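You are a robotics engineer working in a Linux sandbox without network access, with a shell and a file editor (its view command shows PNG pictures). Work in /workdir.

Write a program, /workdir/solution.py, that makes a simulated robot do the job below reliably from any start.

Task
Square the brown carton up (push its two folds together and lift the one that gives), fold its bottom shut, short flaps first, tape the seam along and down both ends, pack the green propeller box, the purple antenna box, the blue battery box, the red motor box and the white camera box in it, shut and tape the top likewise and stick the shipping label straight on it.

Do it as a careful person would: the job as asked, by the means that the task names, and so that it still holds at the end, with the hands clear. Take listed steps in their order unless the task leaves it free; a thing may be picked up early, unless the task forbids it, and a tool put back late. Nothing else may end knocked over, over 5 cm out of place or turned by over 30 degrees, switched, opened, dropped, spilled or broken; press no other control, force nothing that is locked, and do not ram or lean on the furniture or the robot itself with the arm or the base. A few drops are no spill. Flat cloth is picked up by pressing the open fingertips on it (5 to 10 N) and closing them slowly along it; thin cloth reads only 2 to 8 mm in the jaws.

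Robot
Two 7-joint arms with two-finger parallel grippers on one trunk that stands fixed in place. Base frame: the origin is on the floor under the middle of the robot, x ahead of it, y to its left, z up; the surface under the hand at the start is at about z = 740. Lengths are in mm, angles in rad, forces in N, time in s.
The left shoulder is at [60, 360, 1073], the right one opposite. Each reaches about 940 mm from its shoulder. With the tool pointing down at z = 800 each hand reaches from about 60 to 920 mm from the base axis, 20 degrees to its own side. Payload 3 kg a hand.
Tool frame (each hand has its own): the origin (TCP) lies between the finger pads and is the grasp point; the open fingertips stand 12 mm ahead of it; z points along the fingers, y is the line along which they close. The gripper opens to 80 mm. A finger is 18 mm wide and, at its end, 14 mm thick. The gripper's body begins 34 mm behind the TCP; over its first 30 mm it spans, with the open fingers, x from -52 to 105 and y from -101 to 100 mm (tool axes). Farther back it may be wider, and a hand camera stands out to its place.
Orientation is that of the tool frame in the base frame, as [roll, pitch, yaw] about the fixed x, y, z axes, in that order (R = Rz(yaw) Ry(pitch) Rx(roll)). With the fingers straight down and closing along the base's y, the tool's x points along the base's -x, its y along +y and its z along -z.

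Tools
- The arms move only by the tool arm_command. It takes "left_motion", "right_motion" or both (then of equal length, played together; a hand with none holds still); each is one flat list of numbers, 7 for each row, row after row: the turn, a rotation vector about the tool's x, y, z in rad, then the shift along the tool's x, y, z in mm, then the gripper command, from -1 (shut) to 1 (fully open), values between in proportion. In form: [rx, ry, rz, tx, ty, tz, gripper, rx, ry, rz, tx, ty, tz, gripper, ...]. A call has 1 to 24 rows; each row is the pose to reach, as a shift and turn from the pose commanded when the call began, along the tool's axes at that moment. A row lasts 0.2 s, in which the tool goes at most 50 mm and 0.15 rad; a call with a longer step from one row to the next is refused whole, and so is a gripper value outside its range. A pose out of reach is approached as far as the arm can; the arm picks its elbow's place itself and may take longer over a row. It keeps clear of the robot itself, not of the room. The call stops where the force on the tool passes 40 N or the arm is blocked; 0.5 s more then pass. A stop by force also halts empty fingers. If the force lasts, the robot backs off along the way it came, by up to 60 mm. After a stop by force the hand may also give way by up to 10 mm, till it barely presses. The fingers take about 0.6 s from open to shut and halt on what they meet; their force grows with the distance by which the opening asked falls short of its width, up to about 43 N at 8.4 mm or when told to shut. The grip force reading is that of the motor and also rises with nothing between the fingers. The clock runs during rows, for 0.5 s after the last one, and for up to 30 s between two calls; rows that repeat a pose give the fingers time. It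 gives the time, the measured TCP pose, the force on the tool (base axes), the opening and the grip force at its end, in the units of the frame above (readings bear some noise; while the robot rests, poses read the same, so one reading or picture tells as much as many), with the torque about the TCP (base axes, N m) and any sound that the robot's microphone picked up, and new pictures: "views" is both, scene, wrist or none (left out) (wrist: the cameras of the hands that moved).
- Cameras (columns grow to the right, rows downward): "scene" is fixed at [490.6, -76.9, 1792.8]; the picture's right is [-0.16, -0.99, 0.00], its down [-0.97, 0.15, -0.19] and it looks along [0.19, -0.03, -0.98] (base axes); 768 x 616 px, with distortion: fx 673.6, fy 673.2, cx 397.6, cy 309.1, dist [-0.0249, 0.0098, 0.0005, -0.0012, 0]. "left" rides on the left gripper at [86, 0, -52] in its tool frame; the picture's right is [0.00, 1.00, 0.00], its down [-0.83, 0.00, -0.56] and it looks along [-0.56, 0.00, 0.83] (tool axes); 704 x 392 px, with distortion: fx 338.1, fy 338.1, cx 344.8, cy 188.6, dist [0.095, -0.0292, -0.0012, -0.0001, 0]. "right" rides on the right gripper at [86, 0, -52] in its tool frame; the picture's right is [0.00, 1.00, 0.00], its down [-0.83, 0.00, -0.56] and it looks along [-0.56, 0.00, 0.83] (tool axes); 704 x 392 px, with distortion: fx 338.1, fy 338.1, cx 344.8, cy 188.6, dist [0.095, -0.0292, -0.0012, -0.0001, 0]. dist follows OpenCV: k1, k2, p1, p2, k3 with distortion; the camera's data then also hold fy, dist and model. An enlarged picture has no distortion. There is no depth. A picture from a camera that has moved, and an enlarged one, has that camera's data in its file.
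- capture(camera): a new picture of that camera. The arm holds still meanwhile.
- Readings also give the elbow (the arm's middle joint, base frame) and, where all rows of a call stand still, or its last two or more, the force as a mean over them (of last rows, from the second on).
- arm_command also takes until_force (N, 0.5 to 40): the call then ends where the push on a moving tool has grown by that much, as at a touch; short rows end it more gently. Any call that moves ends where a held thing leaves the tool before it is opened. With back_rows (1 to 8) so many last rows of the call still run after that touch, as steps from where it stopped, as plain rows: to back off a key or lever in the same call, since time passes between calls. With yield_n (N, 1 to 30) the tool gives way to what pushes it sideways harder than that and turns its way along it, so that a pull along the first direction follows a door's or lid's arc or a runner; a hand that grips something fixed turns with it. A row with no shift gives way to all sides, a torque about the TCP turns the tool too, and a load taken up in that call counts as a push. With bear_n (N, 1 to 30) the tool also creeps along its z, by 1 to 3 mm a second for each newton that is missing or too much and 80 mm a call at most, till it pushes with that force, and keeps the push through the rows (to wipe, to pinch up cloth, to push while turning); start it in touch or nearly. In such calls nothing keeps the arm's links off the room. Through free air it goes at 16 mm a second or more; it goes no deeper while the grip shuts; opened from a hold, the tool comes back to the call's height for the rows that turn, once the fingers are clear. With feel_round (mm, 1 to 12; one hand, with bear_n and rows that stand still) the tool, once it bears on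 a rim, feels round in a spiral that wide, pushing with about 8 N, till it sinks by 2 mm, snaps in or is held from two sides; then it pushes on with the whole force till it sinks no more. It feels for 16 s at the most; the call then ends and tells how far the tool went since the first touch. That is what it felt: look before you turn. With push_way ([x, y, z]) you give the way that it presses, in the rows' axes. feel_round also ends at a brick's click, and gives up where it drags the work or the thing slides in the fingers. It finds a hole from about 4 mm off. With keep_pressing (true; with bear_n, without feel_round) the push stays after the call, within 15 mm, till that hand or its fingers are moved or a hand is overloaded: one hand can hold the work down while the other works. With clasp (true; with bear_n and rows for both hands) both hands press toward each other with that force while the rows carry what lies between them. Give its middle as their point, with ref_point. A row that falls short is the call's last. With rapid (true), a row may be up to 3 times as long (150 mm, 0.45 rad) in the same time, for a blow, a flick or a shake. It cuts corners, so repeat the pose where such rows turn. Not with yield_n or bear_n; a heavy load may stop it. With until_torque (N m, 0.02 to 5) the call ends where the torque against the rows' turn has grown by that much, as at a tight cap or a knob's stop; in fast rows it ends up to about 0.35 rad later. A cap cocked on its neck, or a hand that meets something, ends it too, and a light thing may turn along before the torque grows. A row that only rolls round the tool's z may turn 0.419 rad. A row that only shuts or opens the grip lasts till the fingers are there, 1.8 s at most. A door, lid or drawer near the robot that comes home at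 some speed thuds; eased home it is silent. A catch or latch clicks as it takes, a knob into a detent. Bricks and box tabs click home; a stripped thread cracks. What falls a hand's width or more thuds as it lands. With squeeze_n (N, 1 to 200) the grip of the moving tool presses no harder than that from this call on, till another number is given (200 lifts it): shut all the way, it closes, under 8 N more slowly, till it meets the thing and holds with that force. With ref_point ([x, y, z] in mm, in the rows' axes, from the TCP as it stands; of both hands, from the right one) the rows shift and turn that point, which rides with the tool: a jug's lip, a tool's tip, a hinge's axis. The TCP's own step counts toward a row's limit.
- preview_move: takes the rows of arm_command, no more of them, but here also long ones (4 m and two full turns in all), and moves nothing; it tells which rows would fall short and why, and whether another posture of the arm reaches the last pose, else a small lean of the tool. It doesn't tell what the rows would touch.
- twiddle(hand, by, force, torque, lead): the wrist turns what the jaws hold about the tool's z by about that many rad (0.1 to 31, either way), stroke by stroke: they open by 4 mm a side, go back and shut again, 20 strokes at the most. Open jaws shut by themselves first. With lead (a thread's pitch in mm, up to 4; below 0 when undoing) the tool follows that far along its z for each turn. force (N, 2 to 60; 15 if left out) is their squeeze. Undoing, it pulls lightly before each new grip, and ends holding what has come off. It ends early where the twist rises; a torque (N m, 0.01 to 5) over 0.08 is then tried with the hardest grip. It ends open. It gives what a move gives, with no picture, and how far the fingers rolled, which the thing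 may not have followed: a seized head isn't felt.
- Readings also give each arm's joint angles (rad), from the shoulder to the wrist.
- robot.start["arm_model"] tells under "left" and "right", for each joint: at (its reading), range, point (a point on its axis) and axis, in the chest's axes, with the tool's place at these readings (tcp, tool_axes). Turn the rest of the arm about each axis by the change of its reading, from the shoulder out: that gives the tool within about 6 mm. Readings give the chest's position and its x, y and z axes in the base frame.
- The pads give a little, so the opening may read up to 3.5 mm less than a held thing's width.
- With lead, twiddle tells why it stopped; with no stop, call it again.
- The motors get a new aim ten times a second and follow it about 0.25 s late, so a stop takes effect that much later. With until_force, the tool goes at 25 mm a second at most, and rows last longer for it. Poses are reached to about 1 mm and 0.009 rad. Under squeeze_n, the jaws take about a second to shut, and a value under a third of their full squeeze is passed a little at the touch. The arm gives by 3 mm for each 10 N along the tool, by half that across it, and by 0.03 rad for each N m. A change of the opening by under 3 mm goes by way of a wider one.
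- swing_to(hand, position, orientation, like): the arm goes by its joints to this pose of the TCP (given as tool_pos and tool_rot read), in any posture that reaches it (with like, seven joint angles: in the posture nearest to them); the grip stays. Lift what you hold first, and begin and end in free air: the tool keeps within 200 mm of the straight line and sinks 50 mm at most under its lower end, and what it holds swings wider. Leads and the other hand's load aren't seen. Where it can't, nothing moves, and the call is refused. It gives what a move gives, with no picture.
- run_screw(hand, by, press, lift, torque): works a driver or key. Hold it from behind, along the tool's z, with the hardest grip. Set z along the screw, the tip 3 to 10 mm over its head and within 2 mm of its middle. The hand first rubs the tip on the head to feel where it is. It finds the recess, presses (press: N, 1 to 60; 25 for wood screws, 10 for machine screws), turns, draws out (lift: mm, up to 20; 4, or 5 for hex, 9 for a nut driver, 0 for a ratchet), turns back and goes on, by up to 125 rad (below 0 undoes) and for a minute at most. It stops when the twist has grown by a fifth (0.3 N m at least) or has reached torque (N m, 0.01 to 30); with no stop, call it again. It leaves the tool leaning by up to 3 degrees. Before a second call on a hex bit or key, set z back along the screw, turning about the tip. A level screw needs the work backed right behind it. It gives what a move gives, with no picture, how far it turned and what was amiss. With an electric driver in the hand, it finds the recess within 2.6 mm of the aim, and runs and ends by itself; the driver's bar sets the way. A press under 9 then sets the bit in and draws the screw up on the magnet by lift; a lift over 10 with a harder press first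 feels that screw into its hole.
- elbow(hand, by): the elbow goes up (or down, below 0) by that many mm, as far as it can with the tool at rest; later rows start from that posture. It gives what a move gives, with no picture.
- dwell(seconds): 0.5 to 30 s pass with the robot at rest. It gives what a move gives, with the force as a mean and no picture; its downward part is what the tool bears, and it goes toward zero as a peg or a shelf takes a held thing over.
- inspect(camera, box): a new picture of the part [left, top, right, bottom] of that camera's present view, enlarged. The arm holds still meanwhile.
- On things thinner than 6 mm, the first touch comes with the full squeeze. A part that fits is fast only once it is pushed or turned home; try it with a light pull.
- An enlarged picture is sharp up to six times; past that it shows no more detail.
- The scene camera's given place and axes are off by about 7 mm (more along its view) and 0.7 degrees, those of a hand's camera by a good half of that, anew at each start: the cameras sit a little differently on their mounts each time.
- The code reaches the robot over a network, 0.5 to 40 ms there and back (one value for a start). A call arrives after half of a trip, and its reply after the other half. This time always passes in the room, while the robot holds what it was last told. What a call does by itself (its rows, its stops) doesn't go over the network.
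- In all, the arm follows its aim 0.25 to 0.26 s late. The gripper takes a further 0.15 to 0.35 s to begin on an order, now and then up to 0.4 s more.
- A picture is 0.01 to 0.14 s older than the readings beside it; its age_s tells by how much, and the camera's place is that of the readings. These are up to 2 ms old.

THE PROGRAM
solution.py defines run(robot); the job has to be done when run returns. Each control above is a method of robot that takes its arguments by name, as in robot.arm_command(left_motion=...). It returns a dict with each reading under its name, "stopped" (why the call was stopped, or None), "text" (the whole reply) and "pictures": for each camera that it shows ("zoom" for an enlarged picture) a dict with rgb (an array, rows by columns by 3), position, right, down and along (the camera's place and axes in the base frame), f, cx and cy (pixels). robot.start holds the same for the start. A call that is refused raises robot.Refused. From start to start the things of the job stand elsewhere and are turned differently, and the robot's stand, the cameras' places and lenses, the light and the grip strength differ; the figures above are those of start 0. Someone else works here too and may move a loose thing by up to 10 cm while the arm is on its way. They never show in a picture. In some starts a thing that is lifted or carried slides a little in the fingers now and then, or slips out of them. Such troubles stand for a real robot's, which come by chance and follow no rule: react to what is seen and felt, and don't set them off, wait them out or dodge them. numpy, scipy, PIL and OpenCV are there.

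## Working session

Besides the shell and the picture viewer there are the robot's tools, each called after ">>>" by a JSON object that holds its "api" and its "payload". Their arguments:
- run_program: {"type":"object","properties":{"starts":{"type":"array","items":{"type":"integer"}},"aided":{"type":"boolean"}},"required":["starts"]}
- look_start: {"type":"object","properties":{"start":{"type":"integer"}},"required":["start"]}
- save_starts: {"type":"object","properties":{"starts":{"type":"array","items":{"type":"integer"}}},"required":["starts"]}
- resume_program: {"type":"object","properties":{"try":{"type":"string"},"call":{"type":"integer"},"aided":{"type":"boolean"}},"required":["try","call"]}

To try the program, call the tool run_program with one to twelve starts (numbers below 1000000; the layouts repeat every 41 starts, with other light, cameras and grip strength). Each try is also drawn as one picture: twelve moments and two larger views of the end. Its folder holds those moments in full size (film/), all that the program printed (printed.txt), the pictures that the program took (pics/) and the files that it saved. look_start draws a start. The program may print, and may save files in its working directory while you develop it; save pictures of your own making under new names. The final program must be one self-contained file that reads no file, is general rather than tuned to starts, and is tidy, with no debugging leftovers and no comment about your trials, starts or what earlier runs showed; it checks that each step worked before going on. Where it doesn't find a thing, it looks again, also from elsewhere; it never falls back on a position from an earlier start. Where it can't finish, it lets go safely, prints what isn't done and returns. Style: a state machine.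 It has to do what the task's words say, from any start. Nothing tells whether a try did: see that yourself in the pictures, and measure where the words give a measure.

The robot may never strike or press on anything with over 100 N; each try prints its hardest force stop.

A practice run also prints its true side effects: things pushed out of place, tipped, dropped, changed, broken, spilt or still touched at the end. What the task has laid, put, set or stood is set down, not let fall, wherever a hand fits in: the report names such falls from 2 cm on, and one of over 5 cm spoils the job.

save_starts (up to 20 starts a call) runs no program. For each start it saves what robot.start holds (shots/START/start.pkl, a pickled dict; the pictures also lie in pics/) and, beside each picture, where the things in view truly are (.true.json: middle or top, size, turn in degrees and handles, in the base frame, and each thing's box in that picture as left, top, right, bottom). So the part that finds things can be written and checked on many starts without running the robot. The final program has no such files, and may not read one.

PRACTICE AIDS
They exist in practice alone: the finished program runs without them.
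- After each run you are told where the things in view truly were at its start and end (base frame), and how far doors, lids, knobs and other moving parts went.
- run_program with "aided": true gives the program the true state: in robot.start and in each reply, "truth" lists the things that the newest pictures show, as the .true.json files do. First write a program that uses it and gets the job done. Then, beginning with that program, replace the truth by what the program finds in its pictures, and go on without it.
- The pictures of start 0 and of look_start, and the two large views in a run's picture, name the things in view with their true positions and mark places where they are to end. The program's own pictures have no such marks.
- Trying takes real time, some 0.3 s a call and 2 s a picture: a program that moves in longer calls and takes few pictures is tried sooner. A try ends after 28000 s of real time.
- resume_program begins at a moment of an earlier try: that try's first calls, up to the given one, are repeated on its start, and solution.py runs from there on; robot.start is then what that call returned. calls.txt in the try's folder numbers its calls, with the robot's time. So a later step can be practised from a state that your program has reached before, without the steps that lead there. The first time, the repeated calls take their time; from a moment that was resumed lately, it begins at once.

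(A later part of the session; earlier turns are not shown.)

```bash
cd /workdir && wc -l src/* && cat src/10_geometry* src/20_shapes* src/30_vision*
```

```text
   139 src/10_geometry.py
   118 src/20_shapes.py
   522 src/30_vision.py
   301 src/40_paths.py
   177 src/50_arms.py
   189 src/60_planning.py
   638 src/70_job.py
  2084 total
"""Erect a flat carton, tape its bottom, pack five boxes, tape its top and label it.

Lengths are in mm, angles in degrees and forces in N, in the robot's base frame.
The file has five parts: geometry, shapes of the things, vision, arms, and the job's state machine.
"""
import functools
import itertools
import math
from collections import Counter, namedtuple

import cv2
import numpy as np
from scipy.spatial.transform import Rotation

# ---------------------------------------------------------------- geometry

X, Y, Z = np.eye(3)
TABLE = 740.0
HANDS = ('left', 'right')
SIDE = {'left': 1, 'right': -1}


def unit(v):
    v = np.asarray(v, float)
    return v / np.linalg.norm(v, axis=-1, keepdims=True)


def rot(axis, degrees):
    """The matrix of a turn about a unit axis."""
    x, y, z = axis
    c, s = math.cos(math.radians(degrees)), math.sin(math.radians(degrees))
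    k = 1 - c
    return np.array([[c + x * x * k, x * y * k - z * s, x * z * k + y * s],
                     [x * y * k + z * s, c + y * y * k, y * z * k - x * s],
                     [x * z * k - y * s, y * z * k + x * s, c + z * z * k]])


def wrap(angle, period=360):
    return (angle + period / 2) % period - period / 2


def at_height(point, z):
    return np.array([point[0], point[1], z], float)


class Place(namedtuple('Place', 'x y yaw')):
    """A place and heading on the table. Calling it maps local x, y and the height z to the base frame."""

    @property
    def axes(self):
        cos, sin = math.cos(math.radians(self.yaw)), math.sin(math.radians(self.yaw))
        return np.array([[cos, -sin, 0], [sin, cos, 0], [0, 0, 1]])

    @property
    def xy(self):
        return np.array([self.x, self.y])

    def __call__(self, x=0.0, y=0.0, z=0.0):
        return self.all(np.array([x, y, z], float))

    def all(self, points):
        return points @ self.axes.T + [self.x, self.y, 0]

    def local(self, point):
        return (np.asarray(point) - self()) @ self.axes

    def moved(self, x=0.0, y=0.0, turn=0.0):
        return Place(*self(x, y)[:2], self.yaw + turn)

    def toward(self, other, share):
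        return Place(*(np.array(self) + (np.array(other) - self) * share))

    def gap(self, other):
        return float(np.linalg.norm(self.xy - other.xy))


class Block:
    """A cuboid, given by its centre, half sizes and axes."""

    def __init__(self, centre, half, axes=np.eye(3), colour=None):
        self.centre, self.half = np.asarray(centre, float), np.asarray(half, float)
        self.axes, self.colour = axes, colour

    @classmethod
    def spanning(cls, xs, ys, zs, colour=None):
        ends = np.sort(np.array([xs, ys, zs], float))
        return cls(ends.mean(1), (ends[:, 1] - ends[:, 0]) / 2, colour=colour)

    def carried(self, origin, axes):
        return Block(origin + axes @ self.centre, self.half, axes @ self.axes, self.colour)

    def grown(self, by):
        return Block(self.centre, np.maximum(self.half + by, 0.1), self.axes, self.colour)

    def corners(self):
        return self.centre + (CORNERS * self.half) @ self.axes.T

    def edges(self):
        return self.corners()[EDGES]

    def distance(self, points):
        """Signed distance of points from the surface."""
        out = np.abs((points - self.centre) @ self.axes) - self.half
        return np.linalg.norm(np.maximum(out, 0), axis=-1) + np.minimum(out.max(-1), 0)

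    def blocks_sight(self, eye, points, reach=1.0):
        """Whether the lines from the eye to the points pass through, within that share of their length."""
        start, way = (eye - self.centre) @ self.axes, (points - eye) @ self.axes
        way = np.where(np.abs(way) < 1e-9, 1e-9, way)
        a, b = (-self.half - start) / way, (self.half - start) / way
        enter, leave = np.minimum(a, b).max(-1), np.maximum(a, b).min(-1)
        return (enter < leave) & (enter < reach) & (leave > 0)


CORNERS = np.array(list(itertools.product((-1, 1), repeat=3)))
EDGES = np.array([(i, i | bit) for i in range(8) for bit in (1, 2, 4) if not i & bit])


def sample_lines(lines, spacing):
    """Points along line segments, as (segment number, share of its length)."""
    counts = np.round(np.linalg.norm(lines[:, 1] - lines[:, 0], axis=1) / spacing).astype(int)
    which = np.repeat(np.arange(len(lines)), counts)
    share = (np.arange(len(which)) - np.repeat(np.cumsum(counts) - counts, counts) + 0.5) / counts[which]
    return which, share


def points_on(lines, which, share):
    return lines[which, 0] + (lines[which, 1] - lines[which, 0]) * share[:, None]


def outline(corners):
    corners = np.asarray(corners, float)
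    return list(zip(corners, np.roll(corners, -1, 0)))


def circle(x, y, z, radius, count=20):
    turn = np.linspace(0, 2 * np.pi, count, endpoint=False)
    return np.column_stack([x + radius * np.cos(turn), y + radius * np.sin(turn), np.full(count, z)])


# ---------------------------------------------------------------- shapes of the things

CARD = 3.6                      # thickness of the card
HALF_LONG, HALF_SHORT = 106.8, 76.8     # from the carton's middle to the middle of a wall
FLAP = 75.0
LONG_HINGE, SHORT_HINGE = 50.5, 46.9    # from half the walls' height to the flaps' hinges
SHUT = (90, 90, 90, 90)         # the angles of flaps that lie flat
MIDDLE = {'inverted': TABLE + 126.2, 'upright': TABLE + 52.2}    # half the walls' height
BOXES = {'green': (104, 36, 24), 'purple': (88, 28, 26), 'blue': (72, 38, 32),
         'red': (44, 44, 34), 'white': (40, 40, 32)}
LABEL_HEIGHT = TABLE + 75
GUN_HEIGHT = TABLE + 29


class Shape:
    """What a thing looks like about its place: solid blocks, further edges and spots of known colour."""

    def __init__(self, blocks=(), lines=(), spots=(), hull=None, spacing=8):
        self.blocks, self.spots, self.spacing = list(blocks), list(spots), spacing
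        self.lines = np.concatenate([b.edges() for b in blocks] + [np.reshape(lines, (-1, 2, 3))])
        self.hull = self.blocks if hull is None else hull


def box_shape(colour, size):
    length, width, height = size
    return Shape([Block([0, 0, TABLE + height / 2], [length / 2, width / 2, height / 2], colour=colour)], spacing=4)


def flat_shape():
    """The folded carton: the short panel lies on top at +y, the long one at -y."""
    low, high = TABLE + 7.5, TABLE + 12
    lines = [([-125.5, -180, high], [125.5, -180, high]), ([-122, 180, low], [122, 180, low])]
    for s in (-1, 1):
        lines += [([s * 125.5, -180, high], [s * 125.5, 28, high]), ([s * 122, 32, high - 2], [s * 122, 180, low])]
        lines += [([s * 52, y, high - 1], [s * 122, y, high - 1]) for y in (28, 28, 32, 32)]
    inside = [(x, y, high) for x in (-105, 0, 105) for y in (-160, -60, 80, 160)]
    return Shape(lines=lines, spots=[('brown', np.array(inside, float))],
                 hull=[Block.spanning((-126, 126), (-183, 183), (TABLE, high + 1))])


def carton_shape(attitude, flaps=(0, 0, 0, 0), skew=0.0):
    """The opened carton, its long walls along x when it stands and along y when it lies.

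    The upper flaps at -x, +x, -y and +y, the first four blocks, are bent inward by the given angles.
    """
    lean = rot(Z, -skew)
    sides = [(X * s * HALF_LONG, lean @ rot(Z, 90 - 90 * s), 73, SHORT_HINGE) for s in (-1, 1)]
    sides += [(lean @ Y * s * HALF_SHORT, rot(Z, 90 * s), 105, LONG_HINGE) for s in (-1, 1)]
    below = 0 if attitude == 'upright' else FLAP
    blocks = []
    for (centre, axes, half, hinge), angle in zip(sides, flaps):
        bent = rot(Y, -angle)
        blocks.append(Block(Z * hinge + bent @ Z * FLAP / 2, (CARD / 2, half, FLAP / 2), bent).carried(centre, axes))
    for centre, axes, half, hinge in sides:
        blocks.append(Block(centre - Z * below / 2, (CARD / 2, half + 2, hinge + below / 2), axes))
    if attitude == 'lying':
        middle = TABLE + CARD / 2 + HALF_SHORT * np.cos(np.radians(skew))
        return Shape([b.carried(Z * middle, np.column_stack([Y, Z, X])) for b in blocks], spacing=10)
    return Shape([b.carried(Z * MIDDLE[attitude], np.eye(3)) for b in blocks], spacing=10)


def gun_shape():
    """The tape gun on its side, nose along +x."""
    top = TABLE + 54
    handle = Block.spanning((-152, -25), (-28.6, -6.6), (GUN_HEIGHT - 13, GUN_HEIGHT + 13), 'red')
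    lines = outline(circle(36, 8, top, 54)) + outline(circle(36, 8, top, 37)) + outline(circle(142, -51, top, 12, 10))
    spots = [('red', circle(36, 8, top, 27, 12)), ('orange', circle(36, 8, top, 46, 12))]
    hull = [handle, Block.spanning((-50, 154), (-64, -15), (TABLE, top + 4)),
            Block.spanning((-18, 90), (-15, 62), (TABLE, top + 4))]
    return Shape([handle], lines, spots, hull, spacing=6)


def feeder_shape():
    """The label on its feeder, the free end at -x."""
    body = Block.spanning((-18, 88), (-58, 58), (TABLE, LABEL_HEIGHT - 1.5))
    label = Block.spanning((-50, 50), (-31, 31), (LABEL_HEIGHT - 0.2, LABEL_HEIGHT), 'white')
    beside = [(x, y, LABEL_HEIGHT) for x, y in ((0, 45), (0, -45), (40, 45), (40, -45), (70, 35), (70, 0), (70, -35))]
    return Shape([body, label], spots=[('dark', np.array(beside))], spacing=6,
                 hull=[Block.spanning((-27, 91), (-60, 60), (TABLE, LABEL_HEIGHT)), label])


def label_shape(z):
    return Shape([Block([0, 0, z], [50, 31, .1], colour='white')], spacing=5)


def board_shape():
    """The instruction board, its foot along y at x = 0."""
    axes = rot(Y, 28)
    face = Block(Z * TABLE + axes @ [1, 0, 148], (1, 210, 148), axes, 'white')
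    return Shape([face], spacing=12, hull=[face.grown(2), Block.spanning((100, 193), (-210, 210), (TABLE, TABLE + 200))])


def shirts_shape():
    pile = Block.spanning((-122, 122), (-108, 108), (TABLE, TABLE + 62), 'orange')
    return Shape([pile], spacing=15, hull=[pile.grown(6)])


def pads_shape(opening):
    """Edges of the dark finger pads, in the tool's frame."""
    lines = []
    for s in (-1, 1):
        face, back = s * (opening / 2 + 2), s * (opening / 2 + 9.2)
        lines += [([9.2, back, 9.3], [9.2, back, -4.3]), ([9.2, back - s * .3, -4.3], [-9.2, back - s * .3, -4.3]),
                  ([9.2, face, 10], [9.2, back - s, 10]), ([-9.2, face, -4.3], [-9.2, back, -4.3])]
    return np.array(lines, float)


def finger_blocks(opening):
    """The fingers, a little enlarged, in the tool's frame."""
    blocks = []
    for s in (-1, 1):
        face = opening / 2
        blocks += [Block.spanning((-11, 11), (s * (face - 2), s * (face + 16)), (-8, 13)),
                   Block.spanning((-12, 12), (s * (face + 4), s * (face + 22)), (-14, -2)),
                   Block.spanning((-12, 12), (s * (face + 6), s * (face + 29)), (-36, -9))]
    return blocks


# ---------------------------------------------------------------- vision

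EDGE_BINS = 12                  # directions of edges that are told apart
UNSEEN = 0.15                   # what a point out of sight counts for
Fit = namedtuple('Fit', 'place extra edges colour seen')


def ramp(value, zero, one):
    return np.clip((value - zero) / (one - zero), 0, 1)


# Colours, from the logarithms of red/green, blue/green and brightness, each relative to the table's.
COLOURS = {
    'red': lambda a, b, v: ramp(a, .35, .6) * ramp(b, -.8, -.5),
    'green': lambda a, b, v: ramp(a, -.25, -.45) * ramp(b, .3, .1),
    'blue': lambda a, b, v: ramp(a, -.35, -.55) * ramp(b, .45, .65),
    'purple': lambda a, b, v: ramp(a, -.3, -.15) * ramp(b, .45, .65),
    'orange': lambda a, b, v: ramp(b, -.45, -.75),
    'white': lambda a, b, v: ramp(b, .08, .2) * ramp(b, .7, .55) * ramp(a, -.5, -.35) * ramp(v, -.8, -.4),
    'brown': lambda a, b, v: ramp(np.abs(a), .25, .15) * ramp(b, .22, .12) * ramp(b, -.7, -.5),
    'wood': lambda a, b, v: COLOURS['brown'](a, b, v) * ramp(v, -1.1, -.7),
    'dark': lambda a, b, v: ramp(v, -.4, -.7) * ramp(b, -.2, .1),
}


class View:
    """An undistorted picture with its camera, and maps of its edges and colours."""

    def __init__(self, picture):
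        self.eye = np.array(picture['position'], float)
        self.axes = np.column_stack([picture['right'], picture['down'], picture['along']])
        self.focal = np.array([picture['f'], picture.get('fy', picture['f'])])
        self.centre = np.array([picture['cx'], picture['cy']])
        self.height, self.width = picture['rgb'].shape[:2]
        lens = np.array([[self.focal[0], 0, self.centre[0]], [0, self.focal[1], self.centre[1]], [0, 0, 1]])
        u, v = cv2.initUndistortRectifyMap(lens, np.array(picture.get('dist', np.zeros(5)), float), None, lens,
                                           (self.width, self.height), cv2.CV_32FC1)
        self.rgb = cv2.remap(picture['rgb'], u, v, cv2.INTER_CUBIC, borderMode=cv2.BORDER_REPLICATE)
        self.valid = (u > 2) & (u < self.width - 3) & (v > 2) & (v < self.height - 3)
        self.valid[[0, -1]] = self.valid[:, [0, -1]] = False
        self.wood = np.zeros(3)
        self.tool = None
        self.maps = {}

    def remount(self, turn, shift):
        """Turn and shift the camera in the frame of its tool."""
        origin, axes, _ = self.tool
        self.eye = origin + axes @ (turn @ axes.T @ (self.eye - origin) + shift)
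        self.axes = axes @ turn @ axes.T @ self.axes

    def project(self, points):
        seen = (points - self.eye) @ self.axes
        return self.centre + self.focal * seen[..., :2] / np.maximum(seen[..., 2:], 1.0)

    def on_plane(self, pixels, z):
        pixels = np.asarray(pixels, float)
        rays = np.concatenate([(pixels - self.centre) / self.focal, np.ones_like(pixels[..., :1])], -1) @ self.axes.T
        return self.eye + rays * (z - self.eye[2]) / np.minimum(rays[..., 2:], -1e-3)

    def cover(self, blocks):
        """Leave out the parts of the picture that these blocks fill."""
        mask = np.zeros((self.height, self.width), np.uint8)
        for block in blocks:
            corners = block.corners()
            ahead = (corners - self.eye) @ self.axes[:, 2] > 10
            if ahead.sum() > 3:
                cv2.fillConvexPoly(mask, cv2.convexHull(self.project(corners[ahead]).astype(np.int32)), 1)
        self.valid &= mask == 0

    def tones(self):
        if 'tones' not in self.maps:
            red, green, blue = np.moveaxis(np.log(cv2.GaussianBlur(self.rgb.astype(np.float32), (0, 0), .8) + 4), -1, 0)
            self.maps['tones'] = np.stack([red - green, blue - green, green])
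        return self.maps['tones']

    def colour(self, name):
        if name not in self.maps:
            share = COLOURS[name](*(self.tones() - self.wood[:, None, None].astype(np.float32)))
            self.maps[name] = np.where(self.valid, share, .3).astype(np.float32)
        return self.maps[name]

    def edges(self, spread=0):
        """Per direction, how surely a sharp edge runs through each pixel, or within the spread of it."""
< truncated lines 351-483 >
...fts)
    found = []
    for rank in np.argsort(scores, axis=None)[:-300:-1]:
        turn, shift = np.unravel_index(rank, scores.shape)
        place = Place(*(about.xy + shifts[shift, :2]), about.yaw + turns[turn])
        if all(place.gap(p) > 2.5 * step or abs(wrap(place.yaw - p.yaw)) > 15 for p in found):
            found.append(place)
        if len(found) == keep:
            break
    return found


def align(lines_of, values, spans, views, samples_of):
    """Refine parameters till the lines that they give lie on the pictures' edges.

    The first three parameters are searched together and the others one by one, in narrowing ranges.
    """
    values, spans = np.array(values, float), np.array(spans, float)
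    grid = np.array(list(itertools.product(np.linspace(-1, 1, 9), repeat=3)))
    line = np.linspace(-1, 1, 25)
    for scale in (1, .45, .18, .06):
        lines = lines_of(values)
        nudged = [lines_of(values + .01 * d) for d in np.diag(spans)]
        profiles, slopes = [], []
        for view in views:
            which, share = samples_of(view, values)
            points = points_on(lines, which, share)
            pixels, normals, bins = view.crossings(points, unit(lines[which, 1] - lines[which, 0]))
            inside = view.valid[view.index(pixels)]
            if inside.sum() < 5:
                continue
            slope = np.column_stack([((view.project(points_on(n, which, share)) - pixels) * normals).sum(1)
                                     for n in nudged])[inside] * 100 * scale
            reach = np.abs(slope[:, :3]).sum(1).mean() * 2 + 2
            offsets = np.linspace(-reach, reach, 81)
            profile = view.edges_at(pixels[inside, None] + normals[inside, None] * offsets[:, None], bins[inside])
            blur = max(.4, np.abs(slope[:, :3]).max(1).mean() / 7) * 40 / reach
            profiles.append(cv2.GaussianBlur(profile, (2 * int(3 * blur + 1) + 1, 1), blur))
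            slopes.append(slope * 40 / reach)
        if not profiles:
            break
        profile, slope = np.concatenate(profiles), np.concatenate(slopes)
        rows = np.arange(len(profile))

        def best(trials):
            columns = np.clip(trials @ slope.T + 40.5, 0, 80).astype(np.int32)
            return trials[np.argmax(profile[rows, columns].mean(1) - 1e-4 * (trials ** 2).sum(1))]

        step = best(np.pad(grid, ((0, 0), (0, len(values) - 3))))
        for k in range(3, len(values)):
            step = best(step + np.outer(line, np.eye(len(values))[k]))
        values += step * spans * scale
    return values


def judge(shape, place, views, screens=()):
    """How well edges and colours agree with the shape at this place, and how much of it the best view shows."""
    edges, colours, seen = [], [], []
    for view in views:
        which, share = visible_edges(view, shape, place, screens)
        points = place.all(points_on(shape.lines, which, share))
        pixels, normals, bins = view.crossings(points, unit(np.diff(shape.lines[which], axis=1)[:, 0]) @ place.axes.T)
        inside = view.valid[view.index(pixels)]
        if inside.sum() > 5:
            across = pixels[inside, None] + normals[inside, None] * np.linspace(-1, 1, 3)[:, None]
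            edges.append(view.edges_at(across, bins[inside]).max(1).mean())
            colours.append(colour_score(view, colour_probes(view, shape, place, screens), place, np.zeros((1, 3)))[0])
            seen.append(inside.mean())
    if not seen:
        return 0.0, 0.0, 0.0
    weights = np.square(seen)
    return np.average(edges, weights=weights), np.average(colours, weights=weights), max(seen)


def refine(make, views, place, extra=(), extra_spans=(), screens=(), span=None):
    """Fit a shape's place, and the further parameters of its maker, from a near guess."""
    shape = make(*extra)
    size = np.abs(shape.lines[..., :2]).max()
    span = span or shape.spacing

    def lines_of(values):
        return Place(*values[:3]).all(make(*values[3:]).lines)

    def samples_of(view, values):
        return visible_edges(view, make(*values[3:]), Place(*values[:3]), screens)

    values = align(lines_of, [*place, *extra], [span, span, np.degrees(span / size), *extra_spans], views, samples_of)
    place, extra = Place(*values[:3]), tuple(values[3:])
    return Fit(place, extra, *judge(make(*extra), place, views, screens))


def merit(fit):
    return (fit.edges + fit.colour) * min(1.0, .3 + fit.seen)


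def calibrate(view, origin, axes, opening):
    """How the hand's camera truly sits, from its view of the pads: a shift in the tool's axes and a roll.

    Also gives how well the pads' outline was matched.
    """
    pads = pads_shape(opening)
    which, share = sample_lines(pads, 1.0)
    local = points_on(pads, which, share)
    points = origin + local @ axes.T
    pixels, normals, bins = view.crossings(points, unit(np.diff(pads[which], axis=1)[:, 0]) @ axes.T)
    middles = view.project(origin + np.outer(np.sign(local[:, 1]), Y * (opening / 2 + 3)) @ axes.T)
    outward = 2.5 * normals * np.sign(((pixels - middles) * normals).sum(1, keepdims=True))
    shifts = np.array(list(itertools.product(np.arange(-14, 14.1), repeat=3)))
    trials = view.project(points - (shifts @ axes.T)[:, None])
    bright = np.where(view.valid, view.tones()[2], np.nan)
    contrast = np.clip(bright[view.index(trials + outward)] - bright[view.index(trials - outward)], -.8, .8)
    guess = shifts[np.argmax(np.nan_to_num(contrast, nan=.2).mean(1))]

    def lines_of(values):
        return view.eye + (origin + (pads - values[:3]) @ axes.T - view.eye) @ rot(view.axes[:, 2], values[3])

    values = align(lines_of, [*guess, 0], [1.5, 1.5, 1.5, 1], [view], lambda *_: (which, share))
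    pixels = view.project(points_on(lines_of(values), which, share))
    return values[:3], values[3], view.edges_at(pixels[:, None], bins).mean()


def best_fit(make, views, guesses, **options):
    fits = [refine(make, views, guess, **options) for guess in guesses]
    return max(fits, key=merit, default=None)


def find_near(shape, views, place, screens=()):
    return refine(lambda: shape, views, search(shape, views, place, 16, np.arange(-6, 7, 3), screens, keep=1)[0],
                  screens=screens)


def patches(views, colour, z, least, most):
    """Places on the table where patches of a colour and of about the right size are seen."""
    found = []
    for view in views:
        for point, size in view.blobs(colour, z, least):
            on_table = 200 < point[0] < 1150 and -850 < point[1] < 750
            if size < most and on_table and all(np.linalg.norm(point - p) > 20 for p in found):
                found.append(point)
    return found


def showing(views, point):
    return [v for v in views if v.valid[v.index(v.project(point))]]


def find_box(views, colour, size, screens=()):
    length, width, height = size
    shape, fits = box_shape(colour, size), []
    turns = np.arange(0, 90 if length == width else 180, 7.5)
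    for point in patches(views, colour, TABLE + height / 2, .2 * length * width, 4 * length * width):
        near = showing(views, point)
        guesses = search(shape, near, Place(*point[:2], 0), 20, turns, screens, keep=2)
        fits.append(best_fit(lambda: shape, near, guesses, screens=screens))
    return max(fits, key=merit, default=None)


def find_gun(views, screens=()):
    shape, fits = gun_shape(), []
    for hub in patches(views, 'red', TABLE + 54, 2500, 9000):
        near = showing(views, hub)
        poses = [Place(*hub[:2], yaw).moved(-36, -8) for yaw in range(-180, 180, 5)]
        pose = max(poses, key=lambda p: sum(colour_score(v, colour_probes(v, shape, p), p, np.zeros((1, 3)))[0]
                                            for v in near))
        guesses = search(shape, near, pose, 15, np.arange(-6, 7, 3), screens, keep=1)
        fits.append(best_fit(lambda: shape, near, guesses, screens=screens))
    return max(fits, key=merit, default=None)


def find_feeder(views):
    shape, fits = feeder_shape(), []
    for point in patches(views, 'white', LABEL_HEIGHT, 1500, 12000):
        near = showing(views, point)
        if any(v.colour_at('dark', circle(*point, 55)).mean() > .35 for v in near):
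            fits.append(best_fit(lambda: shape, near, search(shape, near, Place(*point[:2], 0), 25,
                                                             np.arange(-180, 180, 8), keep=2)))
    return max(fits, key=merit, default=None)


def find_large(shape, views, about, radius, turns):
    """Find a large thing in a wide area: roughly first, then finely."""
    return max((find_near(shape, views, rough) for rough in search(shape, views, about, radius, turns, keep=4)),
               key=merit)


def find_table_edge(views):
    """The x of the table's near edge, where the floor's colour gives way to the wood's."""
    xs = np.arange(100, 560, 4)
    points = np.array([[(x, y, TABLE) for y in range(-600, 400, 20)] for x in xs], float)
    wood = np.mean([view.colour_at('wood', points).mean(1) for view in views], axis=0)
    return float(xs[np.argmax(np.correlate(wood, np.repeat([-1, 1], 10), 'valid')) + 10])


def support(views, lines, blocks, spacing):
    """How many samples of these lines lie on edges, less a toll for each one in sight."""
    which, share = sample_lines(lines, spacing)
    points, tangents = points_on(lines, which, share), unit(np.diff(lines[which], axis=1)[:, 0])
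    total = 0.0
    for view in views:
        pixels, normals, bins = view.crossings(points, tangents)
        free = in_sight(view, points, blocks) & view.valid[view.index(pixels)]
        if free.any():
            across = pixels[free, None] + normals[free, None] * np.linspace(-1.5, 1.5, 4)[:, None]
            total += (view.edges_at(across, bins[free]).max(1) - .25).sum()
    return total


def find_flaps(views, attitude, place, flaps, skew):
    """The angles of the upper flaps, each tried over its whole range; a hidden one keeps its guess."""
    flaps = list(flaps)
    for k in (2, 3, 0, 1):
        def score(angle):
            blocks = placed(carton_shape(attitude, flaps[:k] + [angle] + flaps[k + 1:], skew).blocks, place)
            return support(views, blocks[k].edges(), blocks, 8) - 2 * min(1, abs(angle - flaps[k]) / 30)
        flaps[k] = max(np.arange(-100, 101, 3), key=score)
    return flaps


def find_carton(views, attitude, about, flaps, skew, radius):
    """Fit the opened carton. Gives the fit, the angles of the flaps and the skew. Shut flaps are taken to stay so."""
    def make(skew, *angles):
        return carton_shape(attitude, angles or flaps, skew)

    shape, loose = make(skew), () if flaps == SHUT else flaps
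    guesses = search(shape, views, about, radius, np.arange(-30, 31, 5)) if radius else [about]
    guesses = [search(shape, views, guess, 17, np.arange(-6, 7, 3), keep=1)[0] for guess in guesses]
    fit = best_fit(make, views, guesses, extra=(skew, *loose), extra_spans=(8, *[10] * len(loose)))
    if loose and attitude != 'lying':
        loose = find_flaps(views, attitude, fit.place, fit.extra[1:], fit.extra[0])
        fit = refine(make, views, fit.place, (fit.extra[0], *loose), (3, 4, 4, 4, 4), span=5)
    return fit, fit.extra[1:] or flaps, fit.extra[0]


def area_inside(view, colour, place):
    """How many square mm of a colour lie in the upright carton."""
    floor = np.array([(x, y, TABLE + 45) for x in range(-96, 97, 4) for y in range(-68, 69, 4)], float)
    return 16 * np.sum(view.colour_at(colour, place.all(floor)) > .5)


def tape_cover(view, place, points):
    """The share of these points on the carton's middle plane whose colour differs from the card's on both sides."""
    middle, *sides = (view.tones_at(place.all(points + y * Y))[:2] for y in (0, -42, 42))
    return np.mean(np.min([np.linalg.norm(middle - side, axis=0) for side in sides], axis=0) > .1)


class Eyes:
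    """Takes pictures and keeps what is known of the cameras: their true mounting and the table's colour in each."""

    def __init__(self, robot, arms):
        self.robot, self.arms = robot, arms
        self.mounts = {hand: (np.eye(3), np.zeros(3)) for hand in HANDS}
        self.wood = {}
        self.given = {}             # each camera's stated place and axes, in its tool's frame
        for hand in HANDS:
            view, tool = View(robot.start['pictures'][hand]), arms.pose(hand)
            self.given[hand] = (view.eye - tool.point) @ tool.axes, tool.axes.T @ view.axes

    def capture(self, hand):
        view = View(self.robot.capture(camera=hand)['pictures'][hand])
        eye, axes = self.given[hand]
        tool = view.axes @ np.linalg.inv(axes)
        view.tool = view.eye - tool @ eye, tool, self.arms.opening(hand)
        return view

    def look(self, hand):
        view = self.capture(hand)
        origin, axes, opening = view.tool
        view.wood = self.wood.get(hand, view.wood)
        view.remount(*self.mounts[hand])
        view.cover([block.carried(origin, axes) for block in finger_blocks(opening)])
        return view

    def mount(self, hand):
        """Correct a hand camera's place by its view of the open fingers. Tells whether they were seen well."""
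        view = self.capture(hand)
        origin, axes, _ = view.tool
        shift, roll, evidence = calibrate(view, *view.tool)
        if evidence > .35:
            eye, turn = (view.eye - origin) @ axes, rot(view.axes[:, 2] @ axes, roll)
            self.mounts[hand] = turn, shift + eye - turn @ eye
        return evidence > .35

    def trim(self, hand, views, shape, place):
        """Correct the camera's remaining tilt, in these views too: the last two must agree on a flat thing's place."""
        fits = [refine(lambda: shape, [view], place) for view in views[-2:]]
        if min(fit.edges for fit in fits) < .4 or min(fit.seen for fit in fits) < .45:
            return
        point = place(z=TABLE + 10)
        drifts = []
        for view in views[-2:]:
            moves = np.cross(view.axes.T[:2], point - view.tool[0])
            ray = point - view.eye
            drifts.append((moves - np.outer(moves[:, 2], ray / ray[2]))[:, :2].T)
        tilt = np.linalg.solve(drifts[0] - drifts[1], fits[1].place.xy - fits[0].place.xy)
        if np.linalg.norm(tilt) < .03:
            turn = Rotation.from_rotvec(views[0].axes[:, :2] @ tilt @ views[0].tool[1]).as_matrix()
            self.mounts[hand] = tuple(turn @ part for part in self.mounts[hand])
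            for view in views:
                view.remount(turn, np.zeros(3))

    def learn_wood(self, camera, views):
        points = np.array([(x, y, TABLE) for x in range(420, 800, 10) for y in range(-650, 300, 10)], float)
        tones = [view.tones_at(points)[:, view.valid[view.index(view.project(points))]] for view in views]
        self.wood[camera] = np.median(np.hstack(tones), axis=1)
        for view in views:
            view.wood = self.wood[camera]
```

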